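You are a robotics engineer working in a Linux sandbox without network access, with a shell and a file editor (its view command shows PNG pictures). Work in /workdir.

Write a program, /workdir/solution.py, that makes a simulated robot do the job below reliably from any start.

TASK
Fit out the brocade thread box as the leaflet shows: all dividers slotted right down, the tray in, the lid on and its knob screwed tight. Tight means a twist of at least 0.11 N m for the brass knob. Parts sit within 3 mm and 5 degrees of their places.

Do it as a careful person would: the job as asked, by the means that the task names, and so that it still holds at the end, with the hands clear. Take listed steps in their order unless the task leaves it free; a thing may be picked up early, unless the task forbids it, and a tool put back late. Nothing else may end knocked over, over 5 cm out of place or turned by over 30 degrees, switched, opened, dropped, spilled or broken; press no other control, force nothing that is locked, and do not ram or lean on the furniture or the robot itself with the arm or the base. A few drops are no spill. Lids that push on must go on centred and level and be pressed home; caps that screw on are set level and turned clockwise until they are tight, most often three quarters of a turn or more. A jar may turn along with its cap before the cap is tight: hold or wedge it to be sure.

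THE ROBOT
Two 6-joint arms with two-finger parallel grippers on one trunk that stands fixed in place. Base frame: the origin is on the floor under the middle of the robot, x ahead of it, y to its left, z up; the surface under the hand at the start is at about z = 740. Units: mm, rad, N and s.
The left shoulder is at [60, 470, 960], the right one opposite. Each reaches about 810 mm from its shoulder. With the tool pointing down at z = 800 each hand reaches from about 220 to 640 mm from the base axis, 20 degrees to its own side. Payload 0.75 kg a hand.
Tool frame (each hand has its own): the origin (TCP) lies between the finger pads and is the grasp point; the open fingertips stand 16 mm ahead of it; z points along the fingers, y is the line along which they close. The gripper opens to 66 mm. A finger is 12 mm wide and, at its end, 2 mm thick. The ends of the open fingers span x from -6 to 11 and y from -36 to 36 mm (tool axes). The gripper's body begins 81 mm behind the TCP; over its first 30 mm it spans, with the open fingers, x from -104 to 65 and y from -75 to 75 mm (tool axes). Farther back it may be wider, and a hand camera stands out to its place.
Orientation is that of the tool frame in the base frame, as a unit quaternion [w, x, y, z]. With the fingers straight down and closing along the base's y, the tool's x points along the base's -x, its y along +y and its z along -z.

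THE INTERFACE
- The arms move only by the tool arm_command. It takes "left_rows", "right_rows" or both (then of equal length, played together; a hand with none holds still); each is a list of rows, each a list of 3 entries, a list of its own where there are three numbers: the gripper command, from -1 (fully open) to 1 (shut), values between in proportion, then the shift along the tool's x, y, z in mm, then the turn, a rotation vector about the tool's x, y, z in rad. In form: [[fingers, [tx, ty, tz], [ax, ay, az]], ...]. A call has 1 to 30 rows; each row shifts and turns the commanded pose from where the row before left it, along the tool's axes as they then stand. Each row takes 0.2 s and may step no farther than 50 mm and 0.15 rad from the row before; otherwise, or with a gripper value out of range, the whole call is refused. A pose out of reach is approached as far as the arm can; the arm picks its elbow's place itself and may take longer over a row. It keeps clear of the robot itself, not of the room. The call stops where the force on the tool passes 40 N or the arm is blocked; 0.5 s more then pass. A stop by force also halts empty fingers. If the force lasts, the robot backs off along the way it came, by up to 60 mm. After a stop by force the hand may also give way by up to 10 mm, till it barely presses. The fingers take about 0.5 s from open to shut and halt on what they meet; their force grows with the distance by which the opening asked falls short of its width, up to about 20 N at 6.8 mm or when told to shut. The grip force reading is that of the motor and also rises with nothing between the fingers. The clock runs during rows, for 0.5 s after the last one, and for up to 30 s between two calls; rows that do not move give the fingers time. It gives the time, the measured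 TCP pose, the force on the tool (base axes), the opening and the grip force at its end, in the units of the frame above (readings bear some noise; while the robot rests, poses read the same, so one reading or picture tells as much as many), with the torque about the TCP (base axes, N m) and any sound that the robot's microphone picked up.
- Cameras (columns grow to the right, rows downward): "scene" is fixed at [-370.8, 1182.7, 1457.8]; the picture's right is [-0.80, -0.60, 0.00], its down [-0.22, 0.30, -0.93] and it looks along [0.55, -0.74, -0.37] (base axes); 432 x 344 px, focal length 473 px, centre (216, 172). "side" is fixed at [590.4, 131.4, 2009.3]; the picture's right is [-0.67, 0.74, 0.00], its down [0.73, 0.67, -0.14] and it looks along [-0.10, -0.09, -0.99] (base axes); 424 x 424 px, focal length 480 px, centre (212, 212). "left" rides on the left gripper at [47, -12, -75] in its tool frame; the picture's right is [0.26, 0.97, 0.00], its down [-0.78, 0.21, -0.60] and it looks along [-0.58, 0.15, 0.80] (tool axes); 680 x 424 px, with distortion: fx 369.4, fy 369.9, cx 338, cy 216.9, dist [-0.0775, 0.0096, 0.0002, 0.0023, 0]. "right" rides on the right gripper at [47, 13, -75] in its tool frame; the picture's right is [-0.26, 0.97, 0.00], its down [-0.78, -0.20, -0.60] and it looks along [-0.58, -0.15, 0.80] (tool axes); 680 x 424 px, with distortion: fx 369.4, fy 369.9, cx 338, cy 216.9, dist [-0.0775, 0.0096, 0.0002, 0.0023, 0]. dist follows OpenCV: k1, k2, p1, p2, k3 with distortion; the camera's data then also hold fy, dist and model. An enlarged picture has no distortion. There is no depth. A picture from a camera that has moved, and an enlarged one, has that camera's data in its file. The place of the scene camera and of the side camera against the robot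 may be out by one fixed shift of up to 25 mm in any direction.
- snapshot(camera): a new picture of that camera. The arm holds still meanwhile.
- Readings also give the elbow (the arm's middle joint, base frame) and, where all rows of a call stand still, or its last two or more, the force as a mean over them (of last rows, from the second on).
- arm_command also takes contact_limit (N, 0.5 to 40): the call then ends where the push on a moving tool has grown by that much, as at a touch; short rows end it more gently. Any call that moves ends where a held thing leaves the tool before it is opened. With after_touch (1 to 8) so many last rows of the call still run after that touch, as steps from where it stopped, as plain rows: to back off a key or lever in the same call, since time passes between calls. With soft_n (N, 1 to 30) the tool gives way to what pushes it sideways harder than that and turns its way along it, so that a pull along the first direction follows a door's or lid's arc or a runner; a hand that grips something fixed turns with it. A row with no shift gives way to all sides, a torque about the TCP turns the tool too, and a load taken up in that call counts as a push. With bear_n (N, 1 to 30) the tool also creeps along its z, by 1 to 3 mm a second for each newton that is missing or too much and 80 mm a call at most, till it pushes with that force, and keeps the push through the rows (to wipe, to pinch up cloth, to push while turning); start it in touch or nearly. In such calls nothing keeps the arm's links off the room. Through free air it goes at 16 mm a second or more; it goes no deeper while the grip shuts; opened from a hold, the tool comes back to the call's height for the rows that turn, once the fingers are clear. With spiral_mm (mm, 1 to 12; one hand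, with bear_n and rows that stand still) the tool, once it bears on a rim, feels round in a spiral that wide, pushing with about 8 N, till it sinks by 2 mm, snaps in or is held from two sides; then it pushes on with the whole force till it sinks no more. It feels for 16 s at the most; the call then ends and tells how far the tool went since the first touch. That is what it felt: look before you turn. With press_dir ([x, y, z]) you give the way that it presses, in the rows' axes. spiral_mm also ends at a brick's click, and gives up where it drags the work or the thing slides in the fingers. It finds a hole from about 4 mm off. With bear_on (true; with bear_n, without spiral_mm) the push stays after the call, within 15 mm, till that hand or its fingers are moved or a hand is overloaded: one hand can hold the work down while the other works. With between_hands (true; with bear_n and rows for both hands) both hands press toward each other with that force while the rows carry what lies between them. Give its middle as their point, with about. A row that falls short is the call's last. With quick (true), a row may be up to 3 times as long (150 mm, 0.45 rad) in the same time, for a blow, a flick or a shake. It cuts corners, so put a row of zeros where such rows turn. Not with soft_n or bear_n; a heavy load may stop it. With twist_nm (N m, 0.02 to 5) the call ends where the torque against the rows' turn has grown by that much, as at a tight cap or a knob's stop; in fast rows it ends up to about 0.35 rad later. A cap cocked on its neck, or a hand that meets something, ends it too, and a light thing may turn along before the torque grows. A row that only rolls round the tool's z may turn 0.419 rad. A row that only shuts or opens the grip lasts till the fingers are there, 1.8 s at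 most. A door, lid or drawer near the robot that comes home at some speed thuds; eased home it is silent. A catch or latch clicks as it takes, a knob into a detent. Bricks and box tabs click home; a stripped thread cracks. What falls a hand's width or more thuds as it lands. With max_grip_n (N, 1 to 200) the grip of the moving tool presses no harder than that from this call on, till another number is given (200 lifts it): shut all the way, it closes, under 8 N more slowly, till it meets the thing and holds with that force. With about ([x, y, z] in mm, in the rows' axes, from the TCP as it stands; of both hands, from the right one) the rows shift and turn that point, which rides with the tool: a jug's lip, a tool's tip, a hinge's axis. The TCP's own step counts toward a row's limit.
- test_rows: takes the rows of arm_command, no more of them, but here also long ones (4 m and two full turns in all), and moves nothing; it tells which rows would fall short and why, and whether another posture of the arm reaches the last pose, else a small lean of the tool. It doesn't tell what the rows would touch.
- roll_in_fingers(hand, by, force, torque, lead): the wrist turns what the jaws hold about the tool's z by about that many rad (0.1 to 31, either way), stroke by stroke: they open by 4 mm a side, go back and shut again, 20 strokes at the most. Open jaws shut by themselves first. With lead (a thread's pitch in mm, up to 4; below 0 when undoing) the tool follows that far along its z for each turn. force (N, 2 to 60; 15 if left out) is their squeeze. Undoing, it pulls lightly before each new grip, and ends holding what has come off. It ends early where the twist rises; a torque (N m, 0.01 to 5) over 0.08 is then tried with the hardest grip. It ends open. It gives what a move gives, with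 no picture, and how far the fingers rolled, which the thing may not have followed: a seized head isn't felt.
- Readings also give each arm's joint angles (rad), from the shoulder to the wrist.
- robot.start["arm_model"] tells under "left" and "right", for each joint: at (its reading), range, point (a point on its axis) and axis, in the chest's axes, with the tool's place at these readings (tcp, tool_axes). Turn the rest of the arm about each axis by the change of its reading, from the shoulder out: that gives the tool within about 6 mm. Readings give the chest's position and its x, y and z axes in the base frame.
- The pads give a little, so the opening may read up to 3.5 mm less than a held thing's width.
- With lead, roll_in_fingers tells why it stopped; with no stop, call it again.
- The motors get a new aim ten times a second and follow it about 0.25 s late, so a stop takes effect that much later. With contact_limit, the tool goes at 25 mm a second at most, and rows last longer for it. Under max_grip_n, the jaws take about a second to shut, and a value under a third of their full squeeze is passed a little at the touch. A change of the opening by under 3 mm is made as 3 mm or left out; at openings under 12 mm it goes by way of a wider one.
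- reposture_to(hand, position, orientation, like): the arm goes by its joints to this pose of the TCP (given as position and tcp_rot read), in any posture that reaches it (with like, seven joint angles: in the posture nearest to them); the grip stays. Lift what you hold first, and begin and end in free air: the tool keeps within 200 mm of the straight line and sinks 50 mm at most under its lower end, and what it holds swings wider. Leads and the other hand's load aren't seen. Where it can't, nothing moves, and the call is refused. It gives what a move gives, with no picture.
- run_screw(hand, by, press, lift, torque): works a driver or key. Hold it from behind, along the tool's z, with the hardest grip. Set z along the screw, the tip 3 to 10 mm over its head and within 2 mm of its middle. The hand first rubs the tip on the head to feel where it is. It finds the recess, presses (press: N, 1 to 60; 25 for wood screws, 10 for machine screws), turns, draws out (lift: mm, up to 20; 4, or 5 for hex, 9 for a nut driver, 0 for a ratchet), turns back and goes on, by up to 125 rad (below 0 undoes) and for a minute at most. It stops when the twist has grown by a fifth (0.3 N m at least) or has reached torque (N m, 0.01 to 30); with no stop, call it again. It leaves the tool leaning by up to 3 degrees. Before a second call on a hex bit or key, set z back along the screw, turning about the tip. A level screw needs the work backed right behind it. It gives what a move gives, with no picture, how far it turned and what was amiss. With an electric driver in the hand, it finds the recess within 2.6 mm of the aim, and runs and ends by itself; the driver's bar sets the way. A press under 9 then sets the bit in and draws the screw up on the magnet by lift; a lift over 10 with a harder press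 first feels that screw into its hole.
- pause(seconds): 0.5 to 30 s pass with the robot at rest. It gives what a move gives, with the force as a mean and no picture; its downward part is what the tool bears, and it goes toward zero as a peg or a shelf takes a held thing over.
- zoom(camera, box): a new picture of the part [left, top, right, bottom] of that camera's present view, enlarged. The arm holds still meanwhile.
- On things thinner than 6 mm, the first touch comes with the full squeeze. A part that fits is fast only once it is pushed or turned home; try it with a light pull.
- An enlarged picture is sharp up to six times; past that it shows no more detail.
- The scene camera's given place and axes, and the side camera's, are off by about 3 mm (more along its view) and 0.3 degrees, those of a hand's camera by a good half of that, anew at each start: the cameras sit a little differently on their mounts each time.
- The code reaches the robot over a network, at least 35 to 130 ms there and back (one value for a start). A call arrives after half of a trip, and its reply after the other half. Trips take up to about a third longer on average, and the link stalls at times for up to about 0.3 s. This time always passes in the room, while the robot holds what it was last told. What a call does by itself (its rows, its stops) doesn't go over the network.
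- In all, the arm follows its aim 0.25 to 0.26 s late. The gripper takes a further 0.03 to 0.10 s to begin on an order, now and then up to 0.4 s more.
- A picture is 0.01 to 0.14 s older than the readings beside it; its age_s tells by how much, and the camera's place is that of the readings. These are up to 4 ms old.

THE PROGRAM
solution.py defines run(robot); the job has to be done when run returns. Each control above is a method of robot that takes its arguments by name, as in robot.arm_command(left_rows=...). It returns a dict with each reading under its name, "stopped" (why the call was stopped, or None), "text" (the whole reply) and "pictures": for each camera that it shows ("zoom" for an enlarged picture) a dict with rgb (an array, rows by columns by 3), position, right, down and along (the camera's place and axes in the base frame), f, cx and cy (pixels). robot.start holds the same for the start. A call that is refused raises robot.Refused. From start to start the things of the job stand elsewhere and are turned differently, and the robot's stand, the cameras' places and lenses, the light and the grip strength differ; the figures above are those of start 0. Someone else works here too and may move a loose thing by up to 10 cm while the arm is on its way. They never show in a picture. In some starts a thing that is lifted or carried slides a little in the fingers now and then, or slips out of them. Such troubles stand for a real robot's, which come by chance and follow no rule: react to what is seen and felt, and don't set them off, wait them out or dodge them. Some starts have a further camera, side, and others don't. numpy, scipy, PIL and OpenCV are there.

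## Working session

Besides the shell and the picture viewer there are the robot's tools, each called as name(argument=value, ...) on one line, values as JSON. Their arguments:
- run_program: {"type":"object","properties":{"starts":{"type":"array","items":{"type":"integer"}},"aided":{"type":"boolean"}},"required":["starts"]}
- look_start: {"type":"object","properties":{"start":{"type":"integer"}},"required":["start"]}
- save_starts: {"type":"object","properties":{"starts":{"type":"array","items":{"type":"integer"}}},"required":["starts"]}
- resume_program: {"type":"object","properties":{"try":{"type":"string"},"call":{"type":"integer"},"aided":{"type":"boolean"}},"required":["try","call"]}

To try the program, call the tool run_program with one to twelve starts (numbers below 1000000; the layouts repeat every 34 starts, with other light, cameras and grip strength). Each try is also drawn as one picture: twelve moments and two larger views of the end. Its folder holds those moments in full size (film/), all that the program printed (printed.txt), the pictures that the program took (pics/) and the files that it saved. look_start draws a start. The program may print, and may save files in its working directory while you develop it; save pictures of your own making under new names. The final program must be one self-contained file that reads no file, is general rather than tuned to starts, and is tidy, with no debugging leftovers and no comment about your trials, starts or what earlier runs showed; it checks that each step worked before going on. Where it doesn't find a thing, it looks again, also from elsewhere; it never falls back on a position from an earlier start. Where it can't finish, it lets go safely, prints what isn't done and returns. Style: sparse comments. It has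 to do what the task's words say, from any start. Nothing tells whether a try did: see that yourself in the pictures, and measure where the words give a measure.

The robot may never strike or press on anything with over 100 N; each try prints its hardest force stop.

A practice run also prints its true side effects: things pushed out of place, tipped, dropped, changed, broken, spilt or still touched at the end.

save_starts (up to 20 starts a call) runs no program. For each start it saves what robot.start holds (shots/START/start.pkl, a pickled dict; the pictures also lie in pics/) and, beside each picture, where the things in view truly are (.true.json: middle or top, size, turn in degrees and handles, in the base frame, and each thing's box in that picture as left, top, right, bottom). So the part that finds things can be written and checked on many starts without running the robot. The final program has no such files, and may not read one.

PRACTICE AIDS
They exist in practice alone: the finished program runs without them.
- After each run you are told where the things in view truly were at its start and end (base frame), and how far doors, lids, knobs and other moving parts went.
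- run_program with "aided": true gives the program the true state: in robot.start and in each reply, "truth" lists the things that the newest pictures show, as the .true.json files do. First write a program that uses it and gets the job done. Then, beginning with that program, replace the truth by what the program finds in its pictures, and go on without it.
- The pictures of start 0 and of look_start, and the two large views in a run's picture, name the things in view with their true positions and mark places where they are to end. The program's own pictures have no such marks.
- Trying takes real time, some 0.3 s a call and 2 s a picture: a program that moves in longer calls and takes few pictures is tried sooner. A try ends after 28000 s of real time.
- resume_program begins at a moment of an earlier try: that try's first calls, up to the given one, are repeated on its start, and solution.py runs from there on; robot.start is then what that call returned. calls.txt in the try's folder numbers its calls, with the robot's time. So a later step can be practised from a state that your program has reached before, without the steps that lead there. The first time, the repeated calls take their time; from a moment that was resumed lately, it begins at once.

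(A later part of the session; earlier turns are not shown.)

```bash
cd /workdir && cat src/c_vision.py src/d_arm.py
```

```text
# ---------------------------------------------------------------- vision

# What the left hand's fingers cover of its own camera's view, at unit distance; the right hand is its mirror image.
OPEN_FINGERS = ([(-1.1, -.28), (-.29, -.35), (-.28, -.2), (-.74, .7), (-1.1, .7)],
                [(.3, -.19), (1.1, .2), (1.1, .7), (.4, .7), (.25, -.08)])
SHUT_FINGERS = ([(.02, -.26), (-.62, -.14), (-.78, .3), (-1., .7), (1.1, .7), (.86, .1), (.48, .03)],)


class View:
    """A picture with its camera's pose T; hidden marks the pixels that the hand's own fingers cover."""

    def __init__(self, pic):
        self.rgb = np.asarray(pic['rgb'], np.float32)
        self.h, self.w = self.rgb.shape[:2]
        self.f = np.array([pic['f'], pic.get('fy', pic['f'])], float)
        self.c = np.array([pic['cx'], pic['cy']], float) - .5
        self.dist = np.array(pic.get('dist', np.zeros(5)), float)
        self.T = pose(pic['position'], square([pic['right'], pic['down'], pic['along']]))
        self.hidden = np.zeros((self.h, self.w), np.uint8)
        self.smooth = cv2.GaussianBlur(self.rgb, (0, 0), .7)
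        self.light = np.percentile(self.rgb[::4, ::4].mean(2), 85)
        self.maps = {}

    def hide_fingers(self, hand, opening):
        for outline in (OPEN_FINGERS if opening > 8 else ()) + (SHUT_FINGERS if opening < 60 else ()):
            corners = np.array(outline) * [100 if hand == 'left' else -100, 100]
            cv2.fillPoly(self.hidden, [np.int32(self.pixels(np.c_[corners, np.full(len(corners), 100.)]))], 1)

    def pixels(self, C):
        """Pixels of points given in the camera's frame."""
        n = np.clip(C[..., :2] / np.maximum(C[..., 2:], 1.), -1.8, 1.8)
        if self.dist.any():
            k1, k2, p1, p2, k3 = self.dist
            x, y = n[..., 0], n[..., 1]
            r = x * x + y * y
            n = np.stack([x * k + 2 * p1 * x * y + p2 * (r + 2 * x * x), y * k + p1 * (r + 2 * y * y) + 2 * p2 * x * y], -1)
        return n * self.f + self.c

    def project(self, P):
        return self.pixels(apply(inv(self.T), P))

    def on_plane(self, uv, z):
        K = np.array([[self.f[0], 0, self.c[0]], [0, self.f[1], self.c[1]], [0, 0, 1]])
        n = cv2.undistortPoints(np.asarray(uv, float).reshape(-1, 1, 2), K, self.dist)[:, 0]
        d = np.c_[n, np.ones(len(n))] @ self.T[:3, :3].T
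        return self.T[:3, 3] + d * ((z - self.T[2, 3]) / np.minimum(d[:, 2:], -1e-3))

    def clear(self, uv, margin=3):
        x, y = np.round(uv[..., 0]).astype(int), np.round(uv[..., 1]).astype(int)
        ok = (x >= margin) & (x < self.w - margin) & (y >= margin) & (y < self.h - margin)
        return ok & (self.hidden[np.clip(y, 0, self.h - 1), np.clip(x, 0, self.w - 1)] == 0)


def blocked(eye, P, blocks, slack=.4):
    """Which of the points P lie behind one of the blocks, seen from eye."""
    d = eye - P
    d = np.where(np.abs(d) < 1e-9, 1e-9, d)[:, None]
    a, b = (blocks[:, 0] + slack - P[:, None]) / d, (blocks[:, 1] - slack - P[:, None]) / d
    near, far = np.minimum(a, b).max(2), np.maximum(a, b).min(2)
    return ((near < far) & (far > 0) & (near < 1)).any(1)


def showing(shape, eye):
    """Which of a shape's edge points show from an eye in its frame, and how squarely their two faces look at it."""
    look = unit(eye - shape.points)
    c1, c2 = (shape.n1 * look).sum(1), (shape.n2 * look).sum(1)
    ok = (np.maximum(c1, c2) > 0) & (np.abs((shape.tangents * look).sum(1)) < .97)
    if not shape.creases:
        ok &= np.minimum(c1, c2) <= 0
    return ok & ~blocked(eye, shape.points, shape.blocks), c1, c2


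class Edges:
    """The edge points of a shape at pose T that a view should show; others are (blocks, pose) that may hide them."""

    def __init__(self, view, shape, T, others=()):
        ok, c1, c2 = showing(shape, apply(inv(T), view.T[:3, 3]))
        M = inv(view.T) @ T
        C = apply(M, shape.points)
        ok &= (C[:, 2] > 20) & view.clear(view.pixels(C))
        for blocks, U in others:
            ok &= ~blocked(apply(inv(U), view.T[:3, 3]), apply(inv(U) @ T, shape.points), blocks)
        P, c1, c2 = shape.points[ok], c1[ok], c2[ok]
        self.view, self.points, self.weights, self.dark = view, P, shape.weights[ok], shape.dark

        def px(Q):
            return view.pixels(apply(M, Q))
        self.uv = px(P)
        self.along = unit(px(P + .1 * shape.tangents[ok]) - self.uv)
        normal = self.along[:, ::-1] * [1, -1]
        # Normals point toward the first face if it shows, else toward the part.
        toward = np.where((c1 > 0)[:, None], shape.into[ok], -shape.n1[ok])
        self.normal = normal * np.where((normal * (px(P + .1 * toward) - self.uv)).sum(1) < 0, -1, 1)[:, None]
        crease = (c1 > 0) & (c2 > 0)
        self.keys = np.where(crease[:, None], shape.keys[ok], shape.hues[ok])
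        self.weights = self.weights * np.where(crease & ~shape.keys[ok].any(1), shape.creases, 1.)
        moves = [np.broadcast_to(e, P.shape) for e in np.eye(3)] + [np.cross(e, P) for e in np.eye(3)]
        self.J = np.stack([((px(P + 1e-3 * m) - self.uv) * self.normal).sum(1) * 1e3 for m in moves], 1)

    def profiles(self, reach):
        """Edge strength along each normal, -reach to reach pixels: on a scale up to 1, and as plain slope."""
        steps = np.arange(-reach - 1, reach + 2)
        at = (self.uv[:, None] + steps[:, None] * self.normal[:, None]).astype(np.float32)
        line = 0
        for k in (-3, -1.5, 0, 1.5, 3):
            m = at + (k * self.along[:, None]).astype(np.float32)
            line = line + cv2.remap(self.view.smooth, m[..., 0], m[..., 1], cv2.INTER_LINEAR, borderMode=cv2.BORDER_REPLICATE) / 5
        slope = line[:, 2:] - line[:, :-2]
        g = slope / (line[:, 1:-1] + 25)
        size = np.linalg.norm(g, axis=2)
        lean = (g * self.keys[:, None]).sum(2)
        size = np.where(self.keys.any(1)[:, None], np.clip(4 * lean, 0, size), size)
        size *= self.view.clear(at[:, 1:-1], 1)
        strength = size ** 2 / (size ** 2 + .12 ** 2)
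        if self.dark:
            # A glint or the pattern on a dark part has more dark beyond it; its outline has not.
            gray = np.pad(line.mean(2), ((0, 0), (3, 0)), 'edge')
            beyond = np.minimum(np.minimum(gray[:, :-5], gray[:, 1:-4]), gray[:, 2:-3])
            strength *= np.clip(beyond / self.view.light * 3 - .8, 0, 1)
        return strength, np.linalg.norm(slope, axis=2) * (size > .06)


class Fit:
    def __init__(self, T, cov, score=0., count=0, shown=0):
        self.T, self.cov, self.score, self.count, self.shown = T, cov, score, count, shown

    def good(self, score=.5, count=40):
        return self.score >= score and self.count >= count


def peaks(slope):
    """Local maxima of the profiles, with their fractional offsets."""
    a, b, c = slope[:, :-2], slope[:, 1:-1], slope[:, 2:]
    top = (b > a) & (b >= c) & (b > 0)
    return np.pad(top, ((0, 0), (1, 1))), np.pad(np.clip(.5 * (a - c) / np.minimum(a - 2 * b + c, -1e-6), -.5, .5), ((0, 0), (1, 1)))


def vote(sets, centre, cov, rng):
    """The pose step, drawn from about centre, that puts most edge points on edges."""
    J = np.vstack([e.J for e in sets])
    w = np.concatenate([e.weights for e in sets])
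    reach = int(np.clip(np.percentile(np.abs(J @ centre) + 3 * np.sqrt(((J @ cov) * J).sum(1)), 90), 5, 70))
    got = [e.profiles(reach) for e in sets]
    marks = np.pad(np.vstack([s * peaks(p)[0] for s, p in got]), ((0, 0), (12, 12)))
    rows, info = np.arange(len(J)), np.linalg.inv(cov)
    mean, now = centre, cov
    for _ in range(9):
        blur = float(np.clip(.35 * np.median(np.sqrt(((J @ now) * J).sum(1))), .9, 5))
        field = marks.copy()
        for k in range(1, int(2.5 * blur) + 1):
            near = np.exp(-.5 * (k / blur) ** 2) * marks
            field[:, k:] = np.maximum(field[:, k:], near[:, :-k])
            field[:, :-k] = np.maximum(field[:, :-k], near[:, k:])
        D = mean + rng.standard_normal((700, 6)) @ np.linalg.cholesky(now).T
        at = np.clip(np.rint(D @ J.T).astype(int) + reach + 12, 0, field.shape[1] - 1)
        score = field[rows, at] @ w / w.sum() - .002 * (((D - centre) @ info) * (D - centre)).sum(1)
        best = D[np.argsort(-score)[:35]]
        mean, now = best.mean(0), 1.3 * np.cov(best.T) + .05 * now
    return mean


def fit(views, shape, T0, cov, others=(), tries=2):
    """Fits a shape's pose to the views, given that it lies at T0 with that covariance."""
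    rng = np.random.default_rng(0)
    best, info = Fit(T0, cov), np.linalg.inv(cov)

    def edges(T):
        sets = [Edges(v, shape, T, others) for v in views]
        return [e for e in sets if len(e.uv)]
    for _ in range(tries):
        T = T0
        for scale in (1., .15):
            sets = edges(T)
            if sum(len(e.uv) for e in sets) < 12:
                return best
            T = nudge(T, vote(sets, np.zeros(6), cov * scale, rng))
        result = None
        for gate in (3., 2., 1.5, 1.2, 1.2):
            sets = edges(T)
            if not sets:
                break
            J = np.vstack([e.J for e in sets])
            w = np.concatenate([e.weights for e in sets])
            strength, slope = (np.vstack(x) for x in zip(*[e.profiles(5) for e in sets]))
            top, frac = peaks(slope)
            where = np.arange(-5, 6) + frac
            scale = np.concatenate([np.full(len(e.uv), np.clip(e.view.f[0] / 900, 1, 1.6)) for e in sets])[:, None]
            merit = top * strength * np.exp(-.5 * (where / (gate * scale)) ** 2)
            rows, k = np.arange(len(J)), merit.argmax(1)
            miss, merit = where[rows, k], merit[rows, k]
            W = w * merit / 1.5 ** 2
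            H = (J.T * W) @ J + info
            T = nudge(T, np.linalg.solve(H, J.T @ (W * miss) + info @ offset(T, T0)))
            result = Fit(T, np.linalg.inv(H), float(w @ merit / w.sum()), int((merit > .3).sum()), len(merit))
        if result and result.score > best.score:
            best = result
        if best.score > .75:
            break
    return best


def edge_maps(view, slack):
    """Edge strength in eight directions, widened by slack pixels."""
    if slack not in view.maps:
        log = np.log(view.smooth + 25)
        gx, gy = cv2.Sobel(log, -1, 1, 0) / 4, cv2.Sobel(log, -1, 0, 1) / 4
        full = np.sqrt((gx * gx + gy * gy).sum(2)) + 1e-6
        maps = []
        for a in np.arange(8) * np.pi / 8:
            g = np.linalg.norm(gx * np.float32(np.cos(a)) + gy * np.float32(np.sin(a)), axis=2)
            m = (g * g / (g * g + .15 ** 2) * (g > .95 * full) * (view.hidden == 0)).astype(np.float32)
            m = cv2.dilate(cv2.blur(m, (3, 3)), np.ones((slack, slack), np.uint8))
            m = cv2.GaussianBlur(m, (0, 0), slack / 3)
            maps.append(m - .7 * cv2.blur(m, (8 * slack, 8 * slack)))
        view.maps[slack] = np.array(maps)
    return view.maps[slack]


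def sweep(view, shape, spots, turns, slack):
    """The upright poses, among the spots and turns, at which the shape's edges best meet the picture's; best first."""
    spots = spots[view.clear(view.project(spots + shape.corners.mean(0)), -60)]
    tiles = np.floor(spots[:, :2] / 130) @ [1, 100]
    maps, found = edge_maps(view, slack), []
    for tile, turn in product(np.unique(tiles), turns):
        shifts = spots[tiles == tile]
        T = turned(shifts.mean(0), turn)
        keep = np.flatnonzero(showing(shape, apply(inv(T), view.T[:3, 3]))[0])
        keep = keep[::max(1, len(keep) // 80)]
        P, w = apply(T, shape.points[keep]), shape.weights[keep]
        d = view.project(P + shape.tangents[keep] @ T[:3, :3].T) - view.project(P)
        way = np.rint(np.arctan2(d[:, 0], -d[:, 1]) * 8 / np.pi).astype(int) % 8
        uv = view.project(P + (shifts - T[:3, 3])[:, None])
        x, y = np.clip(np.rint(uv), 0, [view.w - 1, view.h - 1]).astype(int).transpose(2, 0, 1)
        score = (maps[way, y, x] * view.clear(uv)) @ w / w.sum()
        found += [(score[i], shifts[i], turn) for i in np.argsort(-score)[:40 // len(turns) + 1]]
    poses = []
    for _, p, turn in sorted(found, key=lambda f: -f[0]):
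        if all(np.linalg.norm(p - T[:3, 3]) > 18 or abs(wrap(turn - yaw_of(T), np.pi)) > .2 for T in poses):
            poses.append(turned(p, turn))
            yield poses[-1]


def tint(view, shape, T):
    """How a shape at T differs from the ground around it, as the logarithm of the ratio of their colours."""
    rng = np.random.default_rng(0)
    blocks = shape.blocks[rng.integers(len(shape.blocks), size=300)]
    inner = blocks[:, 0] + (blocks[:, 1] - blocks[:, 0]) * rng.uniform(.15, .85, (300, 3))
    around = unit(rng.normal(size=(300, 3)) * [1, 1, 0]) * (np.abs(shape.corners[0, :2]).max() + rng.uniform(15, 60, (300, 1)))
    colours = []
    for P in (inner, around):
        uv = view.project(apply(T, P))
        x, y = np.rint(uv[view.clear(uv)]).astype(int).T
        if len(x) < 30:
            return np.zeros(3)
        colours.append(np.log(view.smooth[y, x] + 8))
    bright = colours[1].sum(1) >= np.percentile(colours[1].sum(1), 50)
    return np.median(colours[0], axis=0) - np.median(colours[1][bright], axis=0)


# ---------------------------------------------------------------- the arms

JOINTS = [0, 1, 3, 4, 5, 6]
FRICTION = np.array([3, 15, -10, 5, 6, 3]) * 1e-3
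REACH, HAND, OPEN = 597., 200., 66.
TOUCH = 6.
# Likely size of the unknowns: six joint offsets, four joints' bend under weight, the camera's shift and turn.
ERRORS = np.r_[np.radians([.7, .7, .9, 2., 1.3, 3.5, .4, .4, .4, .4]), .4, .4, .4, np.radians([.2, .2, .2])]


class Trouble(Exception):
    """A step didn't work."""


class Lost(Trouble):
    """A part isn't where it was thought to be."""


class Slipped(Lost):
    """A part has left the fingers."""


class Arm:
    """Poses are true ones: the readings corrected by the errors that calibration finds."""

    def __init__(self, robot, name):
        start, model = robot.start, robot.start['arm_model'][name]
        chest = pose(start['chest position'], square(start['chest axes']))
        self.robot, self.name = robot, name
        self.side = 1 if name == 'left' else -1
        self.zero, self.limits = (np.array(model[k], float)[JOINTS] for k in ('at', 'range'))
        self.points = apply(chest, np.array(model['point'])[JOINTS])
        self.axes = unit(np.array(model['axis'])[JOINTS] @ chest[:3, :3].T)
        self.shoulder = self.points[1]
        self.home = chest @ pose(model['tcp'], square(model['tool_axes']))
        self.errors = np.zeros(len(ERRORS))
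        self.q, self.goal, self.aim = self.zero, self.zero, self.home
        self.droop = np.zeros(6)
        self.width, self.load, self.mate = OPEN, None, None
        self.read(start)
        self.lens = View(start['pictures'][name])
        self.mount = self.stated_mount = inv(self.chain(self.q)[0]) @ self.lens.T

    def chain(self, q):
        """The tool's pose as it would be read at these joint angles, and its Jacobian."""
        R, p, J = np.eye(3), np.zeros(3), np.zeros((6, 6))
        for i, (point, axis) in enumerate(zip(self.points, self.axes)):
            J[i, :3], J[i, 3:] = R @ point + p, R @ axis
            R = R @ rot(axis * (q[i] - self.zero[i]))
            p = J[i, :3] - R @ point
        T = pose(p, R) @ self.home
        J[:, :3] = np.cross(J[:, 3:], T[:3, 3] - J[:, :3])
        return T, J.T

    def solve(self, T, q):
        for _ in range(40):
            F, J = self.chain(q)
            miss = np.r_[T[:3, 3] - F[:3, 3], HAND * rotvec(T[:3, :3] @ F[:3, :3].T)]
            if np.abs(miss).max() < .01:
                return q
            J[3:] *= HAND
            step = np.linalg.solve(J.T @ J + 4 * np.eye(6), J.T @ miss)
            q = q + step * min(1, .4 / np.abs(step).max())
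        return None

    def bend(self, q, errors=None):
        errors = self.errors if errors is None else errors
        return errors[:6] + np.r_[0, errors[6:10] * self.chain(q)[1][2, 1:5] / [500, 300, 200, 200], 0]

    def tool(self, q=None, errors=None):
        q = self.q if q is None else q
        return self.chain(q + self.bend(q, errors))[0]

    @property
    def T(self):
        return self.tool()

    def camera(self, q, errors=None):
        return nudge(self.tool(q, errors) @ self.mount, (self.errors if errors is None else errors)[10:])

    def stretch(self, T):
        """How far the wrist is from the shoulder, plus what the shoulder's limit costs when the wrist is low."""
        out = T[..., :3, 3] - HAND * T[..., :3, 2] - self.shoulder
        return np.linalg.norm(out, axis=-1) + np.clip(3 - out[..., 2] / 4.2, 0, 30)

    def strain(self, T, lift):
        """How ill it suits the arm to be at these poses and as much above them; infinite where it can't."""
        far = np.maximum(self.stretch(T), self.stretch(raised(T, lift)))
        out = T[..., :2, 3] - self.shoulder[:2]
        twist = np.degrees(np.abs(wrap(np.arctan2(-T[..., 0, 1], T[..., 1, 1]) - np.arctan2(out[..., 1], out[..., 0]))))
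        return np.where((far < REACH - 2) & (twist < 125), np.maximum(far - 555, 0) ** 2 / 80 + twist / 16, np.inf)

    def joints(self, T, near=None):
        """The joint readings at which the tool is at T, or None."""
        if self.stretch(T) > REACH + 6:
            return None
        if near is None:
            out = T[:3, 3] - HAND * T[:3, 2] - self.shoulder
            waist = -np.arctan2(out[1], out[0])
            near = np.array([waist, .4, 1.2, 0, 1.3, wrap(waist + np.arctan2(-T[0, 1], T[1, 1]))])
        q = self.solve(T, near)
        if q is None:
            return None
        q = q - self.bend(q - self.bend(q))
        q[5] = wrap(q[5])
        fine = (q > self.limits[:, 0] + .01).all() and (q < self.limits[:, 1] - .01).all()
        return q if fine and q[2] > .2 and q[4] > .3 and abs(q[3]) < 1.9 else None

    def can(self, *poses):
        return all(self.joints(T) is not None for T in poses)

    def drawn_in(self, T, margin=8.):
        """T, moved level toward the shoulder as far as is needed to reach it."""
        inward = unit((self.shoulder - T[:3, 3] + HAND * T[:3, 2]) * [1, 1, 0])
        for _ in range(4):
            T = pose(inward * max(self.stretch(T) - REACH + margin, 0)) @ T
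        return T

    def read(self, reply):
        w, x, y, z = reply[self.name + '_tcp_rot']
        T = pose(reply[self.name + '_position'], Rotation.from_quat([x, y, z, w]).as_matrix())
        coarse = np.array(reply[self.name + '_joint angles'], float)[JOINTS]
        q = self.solve(T, coarse)
        self.q = coarse if q is None else q
        self.opening, self.force = reply[self.name + '_opening'], np.array(reply[self.name + '_force'])
        self.twist = reply[self.name + '_ft_torque'][2]

    def rebase(self):
        """Takes the present pose as the commanded one, after a call that the robot has cut short or steered itself."""
        self.goal, self.aim = self.q, self.chain(self.q)[0]

    def rows(self, rows, **options):
        grip = 1 - 2 * self.width / OPEN
        rows = [[grip, np.asarray(d[:3], float).tolist(), np.asarray(d[3:], float).tolist()] for d in rows]
        reply = self.robot.arm_command(**{self.name + '_rows': rows}, **options)
        self.read(reply)
        if self.load and not self.holds(self.load):
            self.load = None
            self.rebase()
            raise Slipped(f'a part slipped out of the {self.name} hand')
        return reply

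    def holds(self, width):
        return -min(.65 * width, 3.6) < self.opening - width < 2

    def follow(self, path, **options):
        """Runs through these joint readings, one a row. Returns why it was stopped, if it was."""
        poses = [self.aim]
        for q in path:
            A, B = poses[-1], self.chain(q - self.droop)[0]
            d = offset(A, B)
            n = int(max(np.linalg.norm(d[:3]) / 49, np.linalg.norm(d[3:]) / .148)) + 1
            poses += [between(A, B, (i + 1) / n) for i in range(n)]
        rows = [offset(A, B) for A, B in zip(poses, poses[1:])]
        self.goal, self.aim = path[-1], poses[-1]
        for i in range(0, len(rows), 30):
            stopped = self.rows(rows[i:i + 30], **options)['stopped']
            if stopped:
                self.rebase()
                return stopped
        return None

    def travel(self, *poses):
        """Goes through free air, by the joints, by way of these poses."""
        path = [self.goal]
        for T in poses:
            a, b = path[-1], self.joints(T)
            if b is None:
                raise Trouble(f'the {self.name} arm has no posture for a pose')
            marks = [self.chain(a + s * (b - a))[0] for s in np.linspace(0, 1, 9)]
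            steps = np.array([offset(A, B) for A, B in zip(marks, marks[1:])])
            n = int(8 * max(np.linalg.norm(steps[:, :3], axis=1).max() / 32, np.linalg.norm(steps[:, 3:], axis=1).max() / .11)) + 2
            s = np.arange(1, n + 1) / n
            path += [a + t * (b - a) for t in s - np.sin(2 * np.pi * s) / 20]
        stopped = self.follow(path[1:] + path[-1:])
        if stopped:
            raise Trouble(f'the {self.name} arm was stopped: {stopped}')

    def line(self, T, pace):
        A = self.tool(self.goal)
        d = offset(A, T)
        n = int(max(np.linalg.norm(d[:3]), 200 * np.linalg.norm(d[3:])) / pace) + 1
        path = [self.goal]
        for i in range(n):
            path.append(self.joints(between(A, T, (i + 1) / n), path[-1]))
            if path[-1] is None:
                raise Trouble(f'a pose is beyond the reach of the {self.name} arm')
        return path[1:]

    def glide(self, T, pace=10., shake=1., rest=8, **options):
        """Goes straight to T. A tremble about as large as the joints' friction keeps them from lagging."""
        path = self.line(T, pace)
        sizes = np.r_[np.full(len(path), shake), np.linspace(1.2, .7, rest) * shake]
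        path += path[-1:] * rest
        sizes *= (-1) ** (np.arange(len(sizes))[::-1] // 2)
        path = [q + FRICTION * size for q, size in zip(path, sizes)] + path[-1:]
        return self.follow(path, **options)

    def settle(self, T, pace=10., within=(1., 1., 2., .5, .5, .5), tries=3, frame=None):
        """Glides to T and learns how far the joints droop there, till the frame is within so many mm and degrees.

        Returns False if the hand has come down on something."""
        frame = pose(T[:3, 3]) if frame is None else frame
        for i in range(tries):
            if self.glide(T, pace, 1.2) or self.force[2] > TOUCH:
                return False
            miss = offset(frame, self.T @ inv(T) @ frame)
            good = (np.abs(np.r_[miss[:3], np.degrees(miss[3:])]) < within).all()
            log('   settle', i, showd(miss), self.force)  #dev
            self.droop = self.droop + (self.q - self.goal) * (.25 if good else (.75, .5, .35)[min(i, 2)])
            if good:
                break
        return True

    def rub(self, force, shift=(0, 0, 0), rows=8):
        """Bears straight down with that force while the tool is shifted."""
        R = self.aim[:3, :3]
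        self.rows([np.r_[R.T @ shift / rows, 0, 0, 0]] * rows, bear_n=force, press_dir=(-R[2]).tolist())
        self.rebase()

    def roll(self, angle, rate=.4, **options):
        """Turns the tool about its own axis, clockwise for fingers that point down. Returns why it was stopped."""
        n = int(abs(angle) / rate) + 1
        stopped = self.rows([[0, 0, 0, 0, 0, angle / n]] * n, **options)['stopped']
        self.goal, self.aim = self.goal - np.eye(6)[5] * angle, nudge(self.aim, [0, 0, 0, 0, 0, angle])
        if stopped or 'bear_n' in options:
            self.rebase()
        return stopped

    def grip(self, width, **options):
        self.width, self.load = width, None
        self.rows([np.zeros(6)], **options)

    def pause(self, seconds):
        self.read(self.robot.pause(seconds=seconds))

    def look(self, points=None):
        """A picture from this hand, enlarged about the points if there are any."""
        if points is None:
            return self.view(self.robot.snapshot(camera=self.name))
        uv = self.lens.pixels(apply(inv(self.camera(self.q)), points))
        size = np.array([self.lens.w, self.lens.h])
        half = size / 2 * np.clip(((uv.max(0) - uv.min(0) + 30) / size).max(), .2, 1)
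        middle = np.clip((uv.max(0) + uv.min(0)) / 2, half, size - half)
        return self.view(self.robot.zoom(camera=self.name, box=np.r_[middle - half, middle + half].tolist()))

    def view(self, reply):
        view = View(next(iter(reply['pictures'].values())))
        q = self.solve(view.T @ inv(self.stated_mount), self.q)
        view.q = self.q = self.q if q is None else q
        view.T, view.other = self.camera(view.q), self.mate.T
        view.hide_fingers(self.name, self.opening)
        return view

    def find_mount(self, views):
        """Learns from the fingertips in its pictures how the camera truly sits on the hand."""
        views = [copy(v) for v in views]
        for v in views:
            v.T, v.hidden = self.stated_mount, np.zeros_like(v.hidden)
        found = fit(views, SHAPES['fingers'], pose(), carried(spread(2., .17), inv(self.stated_mount)), tries=3)
        if found.good(.5):
            self.mount = inv(found.T) @ self.stated_mount

    def viewpoint(self, target, azimuth, elevation, distance, roll=0.):
        """The tool pose from which the camera sees the target between the fingertips; azimuth is that of the sight line."""
        R = pointing(azimuth, np.radians(67) - elevation) @ rot([self.side * .12, 0, 0])
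        ray = rot([0, 0, azimuth]) @ [np.cos(elevation), 0, -np.sin(elevation)]
        R = rot(ray * roll) @ R
        return pose(target - distance * ray - R @ self.mount[:3, 3], R)

    def bearing(self, p):
        return np.arctan2(p[1] - self.shoulder[1], p[0] - self.shoulder[0])
```

```bash
cd /workdir && cat src/e_cell.py
```

```text
# ---------------------------------------------------------------- the work cell

BOARD_TOP, BOARD_HEIGHT, LID_REST, TIPS = 746., 6., 12., 16.
# The board's outline in the frame of its rack, whose x points toward the box.
BOARD = np.array([(-140., -190.), (660., 190.)])
OVERVIEWS = {'right': ((520, -20), (380, -140), (470, -320)), 'left': ((520, 20), (360, 140), (500, 300))}
# For each part that is searched for: the steps in mm and degrees, the slack in pixels, and the least score, count and tint.
SEARCH = {'box': (10, 6, 7, .7, 170, -9), 'tray': (10, 6, 7, .42, 130, .2), 'lid': (10, 6, 7, .58, 70, 1.4),
          'knob': (4, 180, 3, .55, 18, -9), 'long': (6, 4, 5, .66, 120, .12)}
COUNTS = {'long': 2, 'cross': 3, 'low': 3}


class Thing:
    """A part and its pose, which is kept against whatever carries it: an arm, another thing or nothing."""

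    def __init__(self, kind, T=np.eye(4), carrier=None):
        self.kind, self.shape, self.carrier = kind, SHAPES[kind], carrier
        self.resting, self.done = True, False
        self.put(T)

    @property
    def T(self):
        return self.rel if self.carrier is None else self.carrier.T @ self.rel

    @property
    def p(self):
        return self.T[:3, 3]

    def put(self, T):
        self.rel = T if self.carrier is None else inv(self.carrier.T) @ T

    def attach(self, carrier):
        T, self.carrier = self.T, carrier
        self.put(T)

    def corners(self):
        return apply(self.T, self.shape.corners)


def gap(a, b, shifts=np.zeros(3)):
    """The distance between two things' footprints, with the first moved by each of the shifts."""
    axes = np.vstack([level(t.T)[:3, :2].T for t in (a, b)])
    A, B, moved = a.corners() @ axes.T, b.corners() @ axes.T, shifts @ axes.T
    return np.maximum(A.min(0) + moved - B.max(0), B.min(0) - A.max(0) - moved).max(-1)


def grid(lo, hi, step, z=0.):
    return np.array(list(product(np.arange(lo[0], hi[0], step), np.arange(lo[1], hi[1], step), [z])), float)


def level(T, height=0.):
    """T set upright about the point at that height."""
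    return turned(apply(T, (0, 0, height)) - height * UP, yaw_of(T))


def doubt(view, T, mm, deg):
    """The covariance of a pose T that comes from not knowing the camera's."""
    return carried(spread(mm, deg), inv(view.T) @ T)


def calibrate(arms, sightings, box):
    """Finds the arms' errors from sightings (arm, joints, box in the camera's frame, covariance) of the standing box."""
    n = len(ERRORS)
    weights = [np.linalg.cholesky(np.linalg.inv(cov + carried(spread(.35, .07), Z))).T for _, _, Z, cov in sightings]

    def misses(x):
        B = turned(x[-4:-1], x[-1])
        errors = {arm: x[i * n:i * n + n] * ERRORS for i, arm in enumerate(arms)}
        return np.array([W @ offset(arm.camera(q, errors[arm]) @ Z, B) for (arm, q, Z, _), W in zip(sightings, weights)])

    x = np.concatenate([arm.errors / ERRORS for arm in arms] + [box[:3, 3], [yaw_of(box)]])
    x = least_squares(lambda x: np.r_[misses(x).ravel(), x[:-4], (x[-2] - BOARD_TOP) / 2], x, loss='soft_l1', f_scale=2.,
                      max_nfev=12).x
    for i, arm in enumerate(arms):
        arm.errors = x[i * n:i * n + n] * ERRORS
    return turned(x[-4:-1], x[-1]), np.linalg.norm(misses(x), axis=1)


class Cell:
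    """The two arms and what they know of the things on the board."""

    def __init__(self, robot):
        self.robot = robot
        self.left, self.right = self.arms = [Arm(robot, name) for name in HANDS]
        self.things, self.rack, self.floor = [], None, BOARD_TOP
        self.box, self.tray, self.lid, self.knob = (Thing(kind) for kind in ('box', 'tray', 'lid', 'knob'))
        self.calibrated, self.rest = False, None
        self.left.mate, self.right.mate = self.right, self.left

    def nearer(self, p):
        return self.left if p[1] > 0 else self.right

    def of_kind(self, kind):
        return [t for t in self.things if t.kind == kind]

    def inside(self, P):
        """How far within the board's outline the points are."""
        P = apply(inv(self.rack.T), P)[..., :2]
        return np.minimum(P - BOARD[0], BOARD[1] - P).min(-1)

    def grounded(self, view, thing, T):
        """The pose T of a standing thing, moved along the sight line to the height of what it stands on."""
        z, top = self.floor, thing.shape.corners[-1, 2]
        if thing is self.lid and (self.rest is None or np.linalg.norm(T[:2, 3] - self.rest.p[:2]) < 50):
            z += LID_REST
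        elif self.rack and self.inside(T[:3, 3]) < -8:
            z -= BOARD_HEIGHT
        return turned(view.on_plane(view.project(apply(T, top * UP)), z + top)[0] - top * UP, yaw_of(T))

    def rise(self, arm, z=BOARD_TOP + BOX[2] + 80):
        T = arm.tool(arm.goal)
        if T[2, 3] < z - 1:
            arm.glide(arm.drawn_in(raised(T, z - T[2, 3])), 25, 0, 0)

    def park(self, *arms):
        for arm in arms:
            T = pose(arm.shoulder + [230, -40 * arm.side, 90], pointing(0))
            if np.linalg.norm(arm.T[:3, 3] - T[:3, 3]) > 30:
                self.rise(arm)
                arm.travel(T)

    def survey(self, arm, aim, turn=0., distance=520.):
        """A picture of the board about that point."""
        self.park(arm.mate)
        self.rise(arm)
        p = np.r_[aim[:2], BOARD_TOP]
        poses = [arm.viewpoint(p, arm.bearing(p) + np.radians(turn), np.radians(up), distance) for up in (62, 56, 50, 44, 38)]
        arm.travel(next((T for T in poses if arm.stretch(T) < REACH - 5 and arm.can(T)), arm.drawn_in(poses[2])))
        arm.pause(.6)
        return arm.look()

    def measure(self, view, thing, own=(2., 1.5), camera=(1.5, .4), tries=2, T=None):
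        """Fits a thing that lies about at T. own is a covariance, or mm and degrees along the board."""
        T = thing.T if T is None else T
        if np.ndim(own) == 1:
            own = spread([own[0], own[0], .4], [.15, .15, own[1]])
        hiding = [(t.shape.blocks, t.T) for t in self.things if t is not thing] + [(GRIPPER, view.other)]
        return fit([view], thing.shape, T, own + doubt(view, T, *camera), hiding, tries)

    def spot(self, view, thing, near=None):
        """The pose at which a view best shows a thing standing on the board, or None."""
        step, turn, slack, score, count, tinted = SEARCH[thing.kind]
        spots = grid((200, -600), (820, 560), step, self.floor + (LID_REST if thing is self.lid else 0))
        if near is not None:
            spots = spots[np.linalg.norm((spots - near)[:, :2], axis=1) < 70]
        if self.rack:
            spots = spots[(self.inside(spots) > -70) & (apply(inv(self.rack.T), spots)[:, 1] < BOARD[1, 1] + 10)]
        best = Fit(None, None)
        for T in islice(sweep(view, thing.shape, spots, np.radians(np.arange(0, 180, turn)), slack), 8):
            found = self.measure(view, thing, (.6 * step, min(.6 * turn, 4)), (3., .8) if self.calibrated else (6., 2.), T=T)
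            if found.good(score, count) and found.score * found.count > best.score * best.count:
                if thing.shape.hue is None or tint(view, thing.shape, found.T) @ thing.shape.hue > tinted:
                    best = found
        return best.T

    def searching(self, thing, views):
        """Pictures in which to look for a thing: those at hand, where it last was, and then all over."""
        yield from views
        for turn in (0, 25, -25):
            if thing in self.things:
                yield self.survey(self.nearer(thing.p), thing.p, turn)
            for arm in self.arms[::1 if thing.kind == 'long' else -1]:
                for aim in OVERVIEWS[arm.name]:
                    yield self.survey(arm, aim, turn)

    def find(self, thing, views=()):
        """Finds a thing that stands on the board; a second look, aimed at it, has to bear it out."""
        for view in self.searching(thing, views):
            T = self.spot(view, thing)
            if T is not None:
                view = self.survey(self.nearer(T[:3, 3]), T[:3, 3], 0, 300 if thing is self.knob else 450)
                T = self.spot(view, thing, T[:3, 3])
            if T is not None:
                thing.put(self.grounded(view, thing, T))
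                if thing not in self.things:
                    self.things.append(thing)
                return view
        raise Trouble(f'the {thing.kind} was not found')

    def cards_beside(self, view, T):
        """The dividers that a view shows in a row with one that stands at T, by their slots' numbers."""
        cards = {}
        for slot in sorted(range(-7, 8), key=abs):
            near = min(cards, key=lambda s: abs(s - slot), default=0)
            U = (level(cards[near][2]) if cards else T) @ pose((0, 40 * (slot - near), 0))
            for kind in COUNTS:
                found = self.measure(view, Thing(kind), (1.5, .5), (1., .3), T=U)
                worth = found.score + .5 * min(tint(view, SHAPES[kind], found.T) @ HUES[kind], .3)
                if found.good(.5, 40) and worth > cards.get(slot, (.65,))[0]:
                    cards[slot] = worth, kind, found.T
        return cards

    def find_rack(self, views=()):
        """Finds the dividers, and from their row the rack and the board."""
        first = Thing('long')
        view = self.find(first, views)
        self.things.remove(first)
        for turn in (0, -20, 20, -40, None):
            cards = self.cards_beside(view, self.measure(view, first, (4., 1.5)).T)
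            row = max((range(s, s + len(RACK_SLOTS)) for s in range(-7, 1)), key=lambda r: sum(cards.get(s, (0,))[0] for s in r))
            cards = [cards[s] for s in row if s in cards]
            log('cards', [(round(w, 2), k) for w, k, _ in cards])  #dev
            if all(sum(c[1] == kind for c in cards) == n for kind, n in COUNTS.items()):
                places = np.array([T[:3, 3] for _, _, T in cards])
                middle, along = np.r_[places.mean(0)[:2], self.floor], RACK_SLOTS @ places
                T = turned(middle, np.arctan2(-along[0], along[1]))
                self.rack = Thing('rack', T if apply(inv(T), self.box.p)[0] > 0 else T @ turned((0, 0, 0), np.pi))
                self.things += [self.rack] + [Thing(kind, level(T), self.rack) for _, kind, T in cards]
                return
            if turn is not None:
                aim = max([first.p] + [T[:3, 3] for _, _, T in cards], key=lambda p: p[0]) - (185, 0, 0)
                view = self.survey(self.nearer(aim), aim, turn, 480)
        raise Trouble('the dividers were not all found')

    def calibration_views(self, arm, box):
        target, way = box.p + 50 * UP, arm.bearing(box.p)
        for turn, elevation, distance, roll in ((0, 50, 360, 0), (-28, 42, 380, 25), (0, 36, 300, -40), (0, 66, 290, 55),
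                                                (30, 52, 320, 0), (10, 68, 380, -50), (-10, 48, 470, 45), (0, 58, 240, -10)):
            for flatter in (0, 8, 16, 24):
                T = arm.viewpoint(target, way + np.radians(turn), np.radians(elevation - flatter), distance, np.radians(roll))
                if T[2, 3] > BOARD_TOP + 150 and arm.stretch(T) < REACH - 10 and arm.joints(T) is not None:
                    yield T
                    break

    def calibrate(self):
        """Looks at the box from several postures of each arm and works out the arms' errors."""
        box = self.box
        for _ in range(3):
            sightings = []
            for arm in self.arms:
                self.park(arm.mate)
                for T in list(self.calibration_views(arm, box)):
                    arm.travel(T)
                    arm.pause(.6)
                    view = arm.look()
                    seen = sum(s[0] is arm for s in sightings)
                    found = self.measure(view, box, camera=(4., 1.2) if seen > 1 else (8., 3.), tries=4)
                    if found.good(.66, 120):
                        sightings.append((arm, view.q, inv(view.T) @ found.T, found.cov))
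                        if seen < 2:
                            box.put(calibrate(self.arms, sightings, box.T)[0])
            if all(sum(s[0] is arm for s in sightings) >= 5 for arm in self.arms):
                T, misses = calibrate(self.arms, sightings, box.T)
                box.put(T)
                if np.sort(misses)[-2] < 6:
                    self.floor, self.calibrated = T[2, 3], True
                    return
            self.find(box)
        raise Trouble('the cameras could not be matched to the arms')

    def look_around(self):
        views = {}
        for arm in self.arms:
            views[arm] = [self.survey(arm, aim) for aim in OVERVIEWS[arm.name][::-1]]
            arm.find_mount(views[arm])
        self.find(self.box, views[self.right][::-1] + views[self.left][::-1])
        self.calibrate()
        for arm in self.arms:
            for view in views[arm]:
                view.T = arm.camera(view.q)
        self.find_rack(views[self.left] + views[self.right])
        for thing in (self.tray, self.lid, self.knob):
            self.find(thing, views[self.right] + views[self.left])
        for thing in (self.box, self.tray, self.lid, self.knob):
            thing.attach(self.rack)
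        self.rest = copy(self.lid)
```

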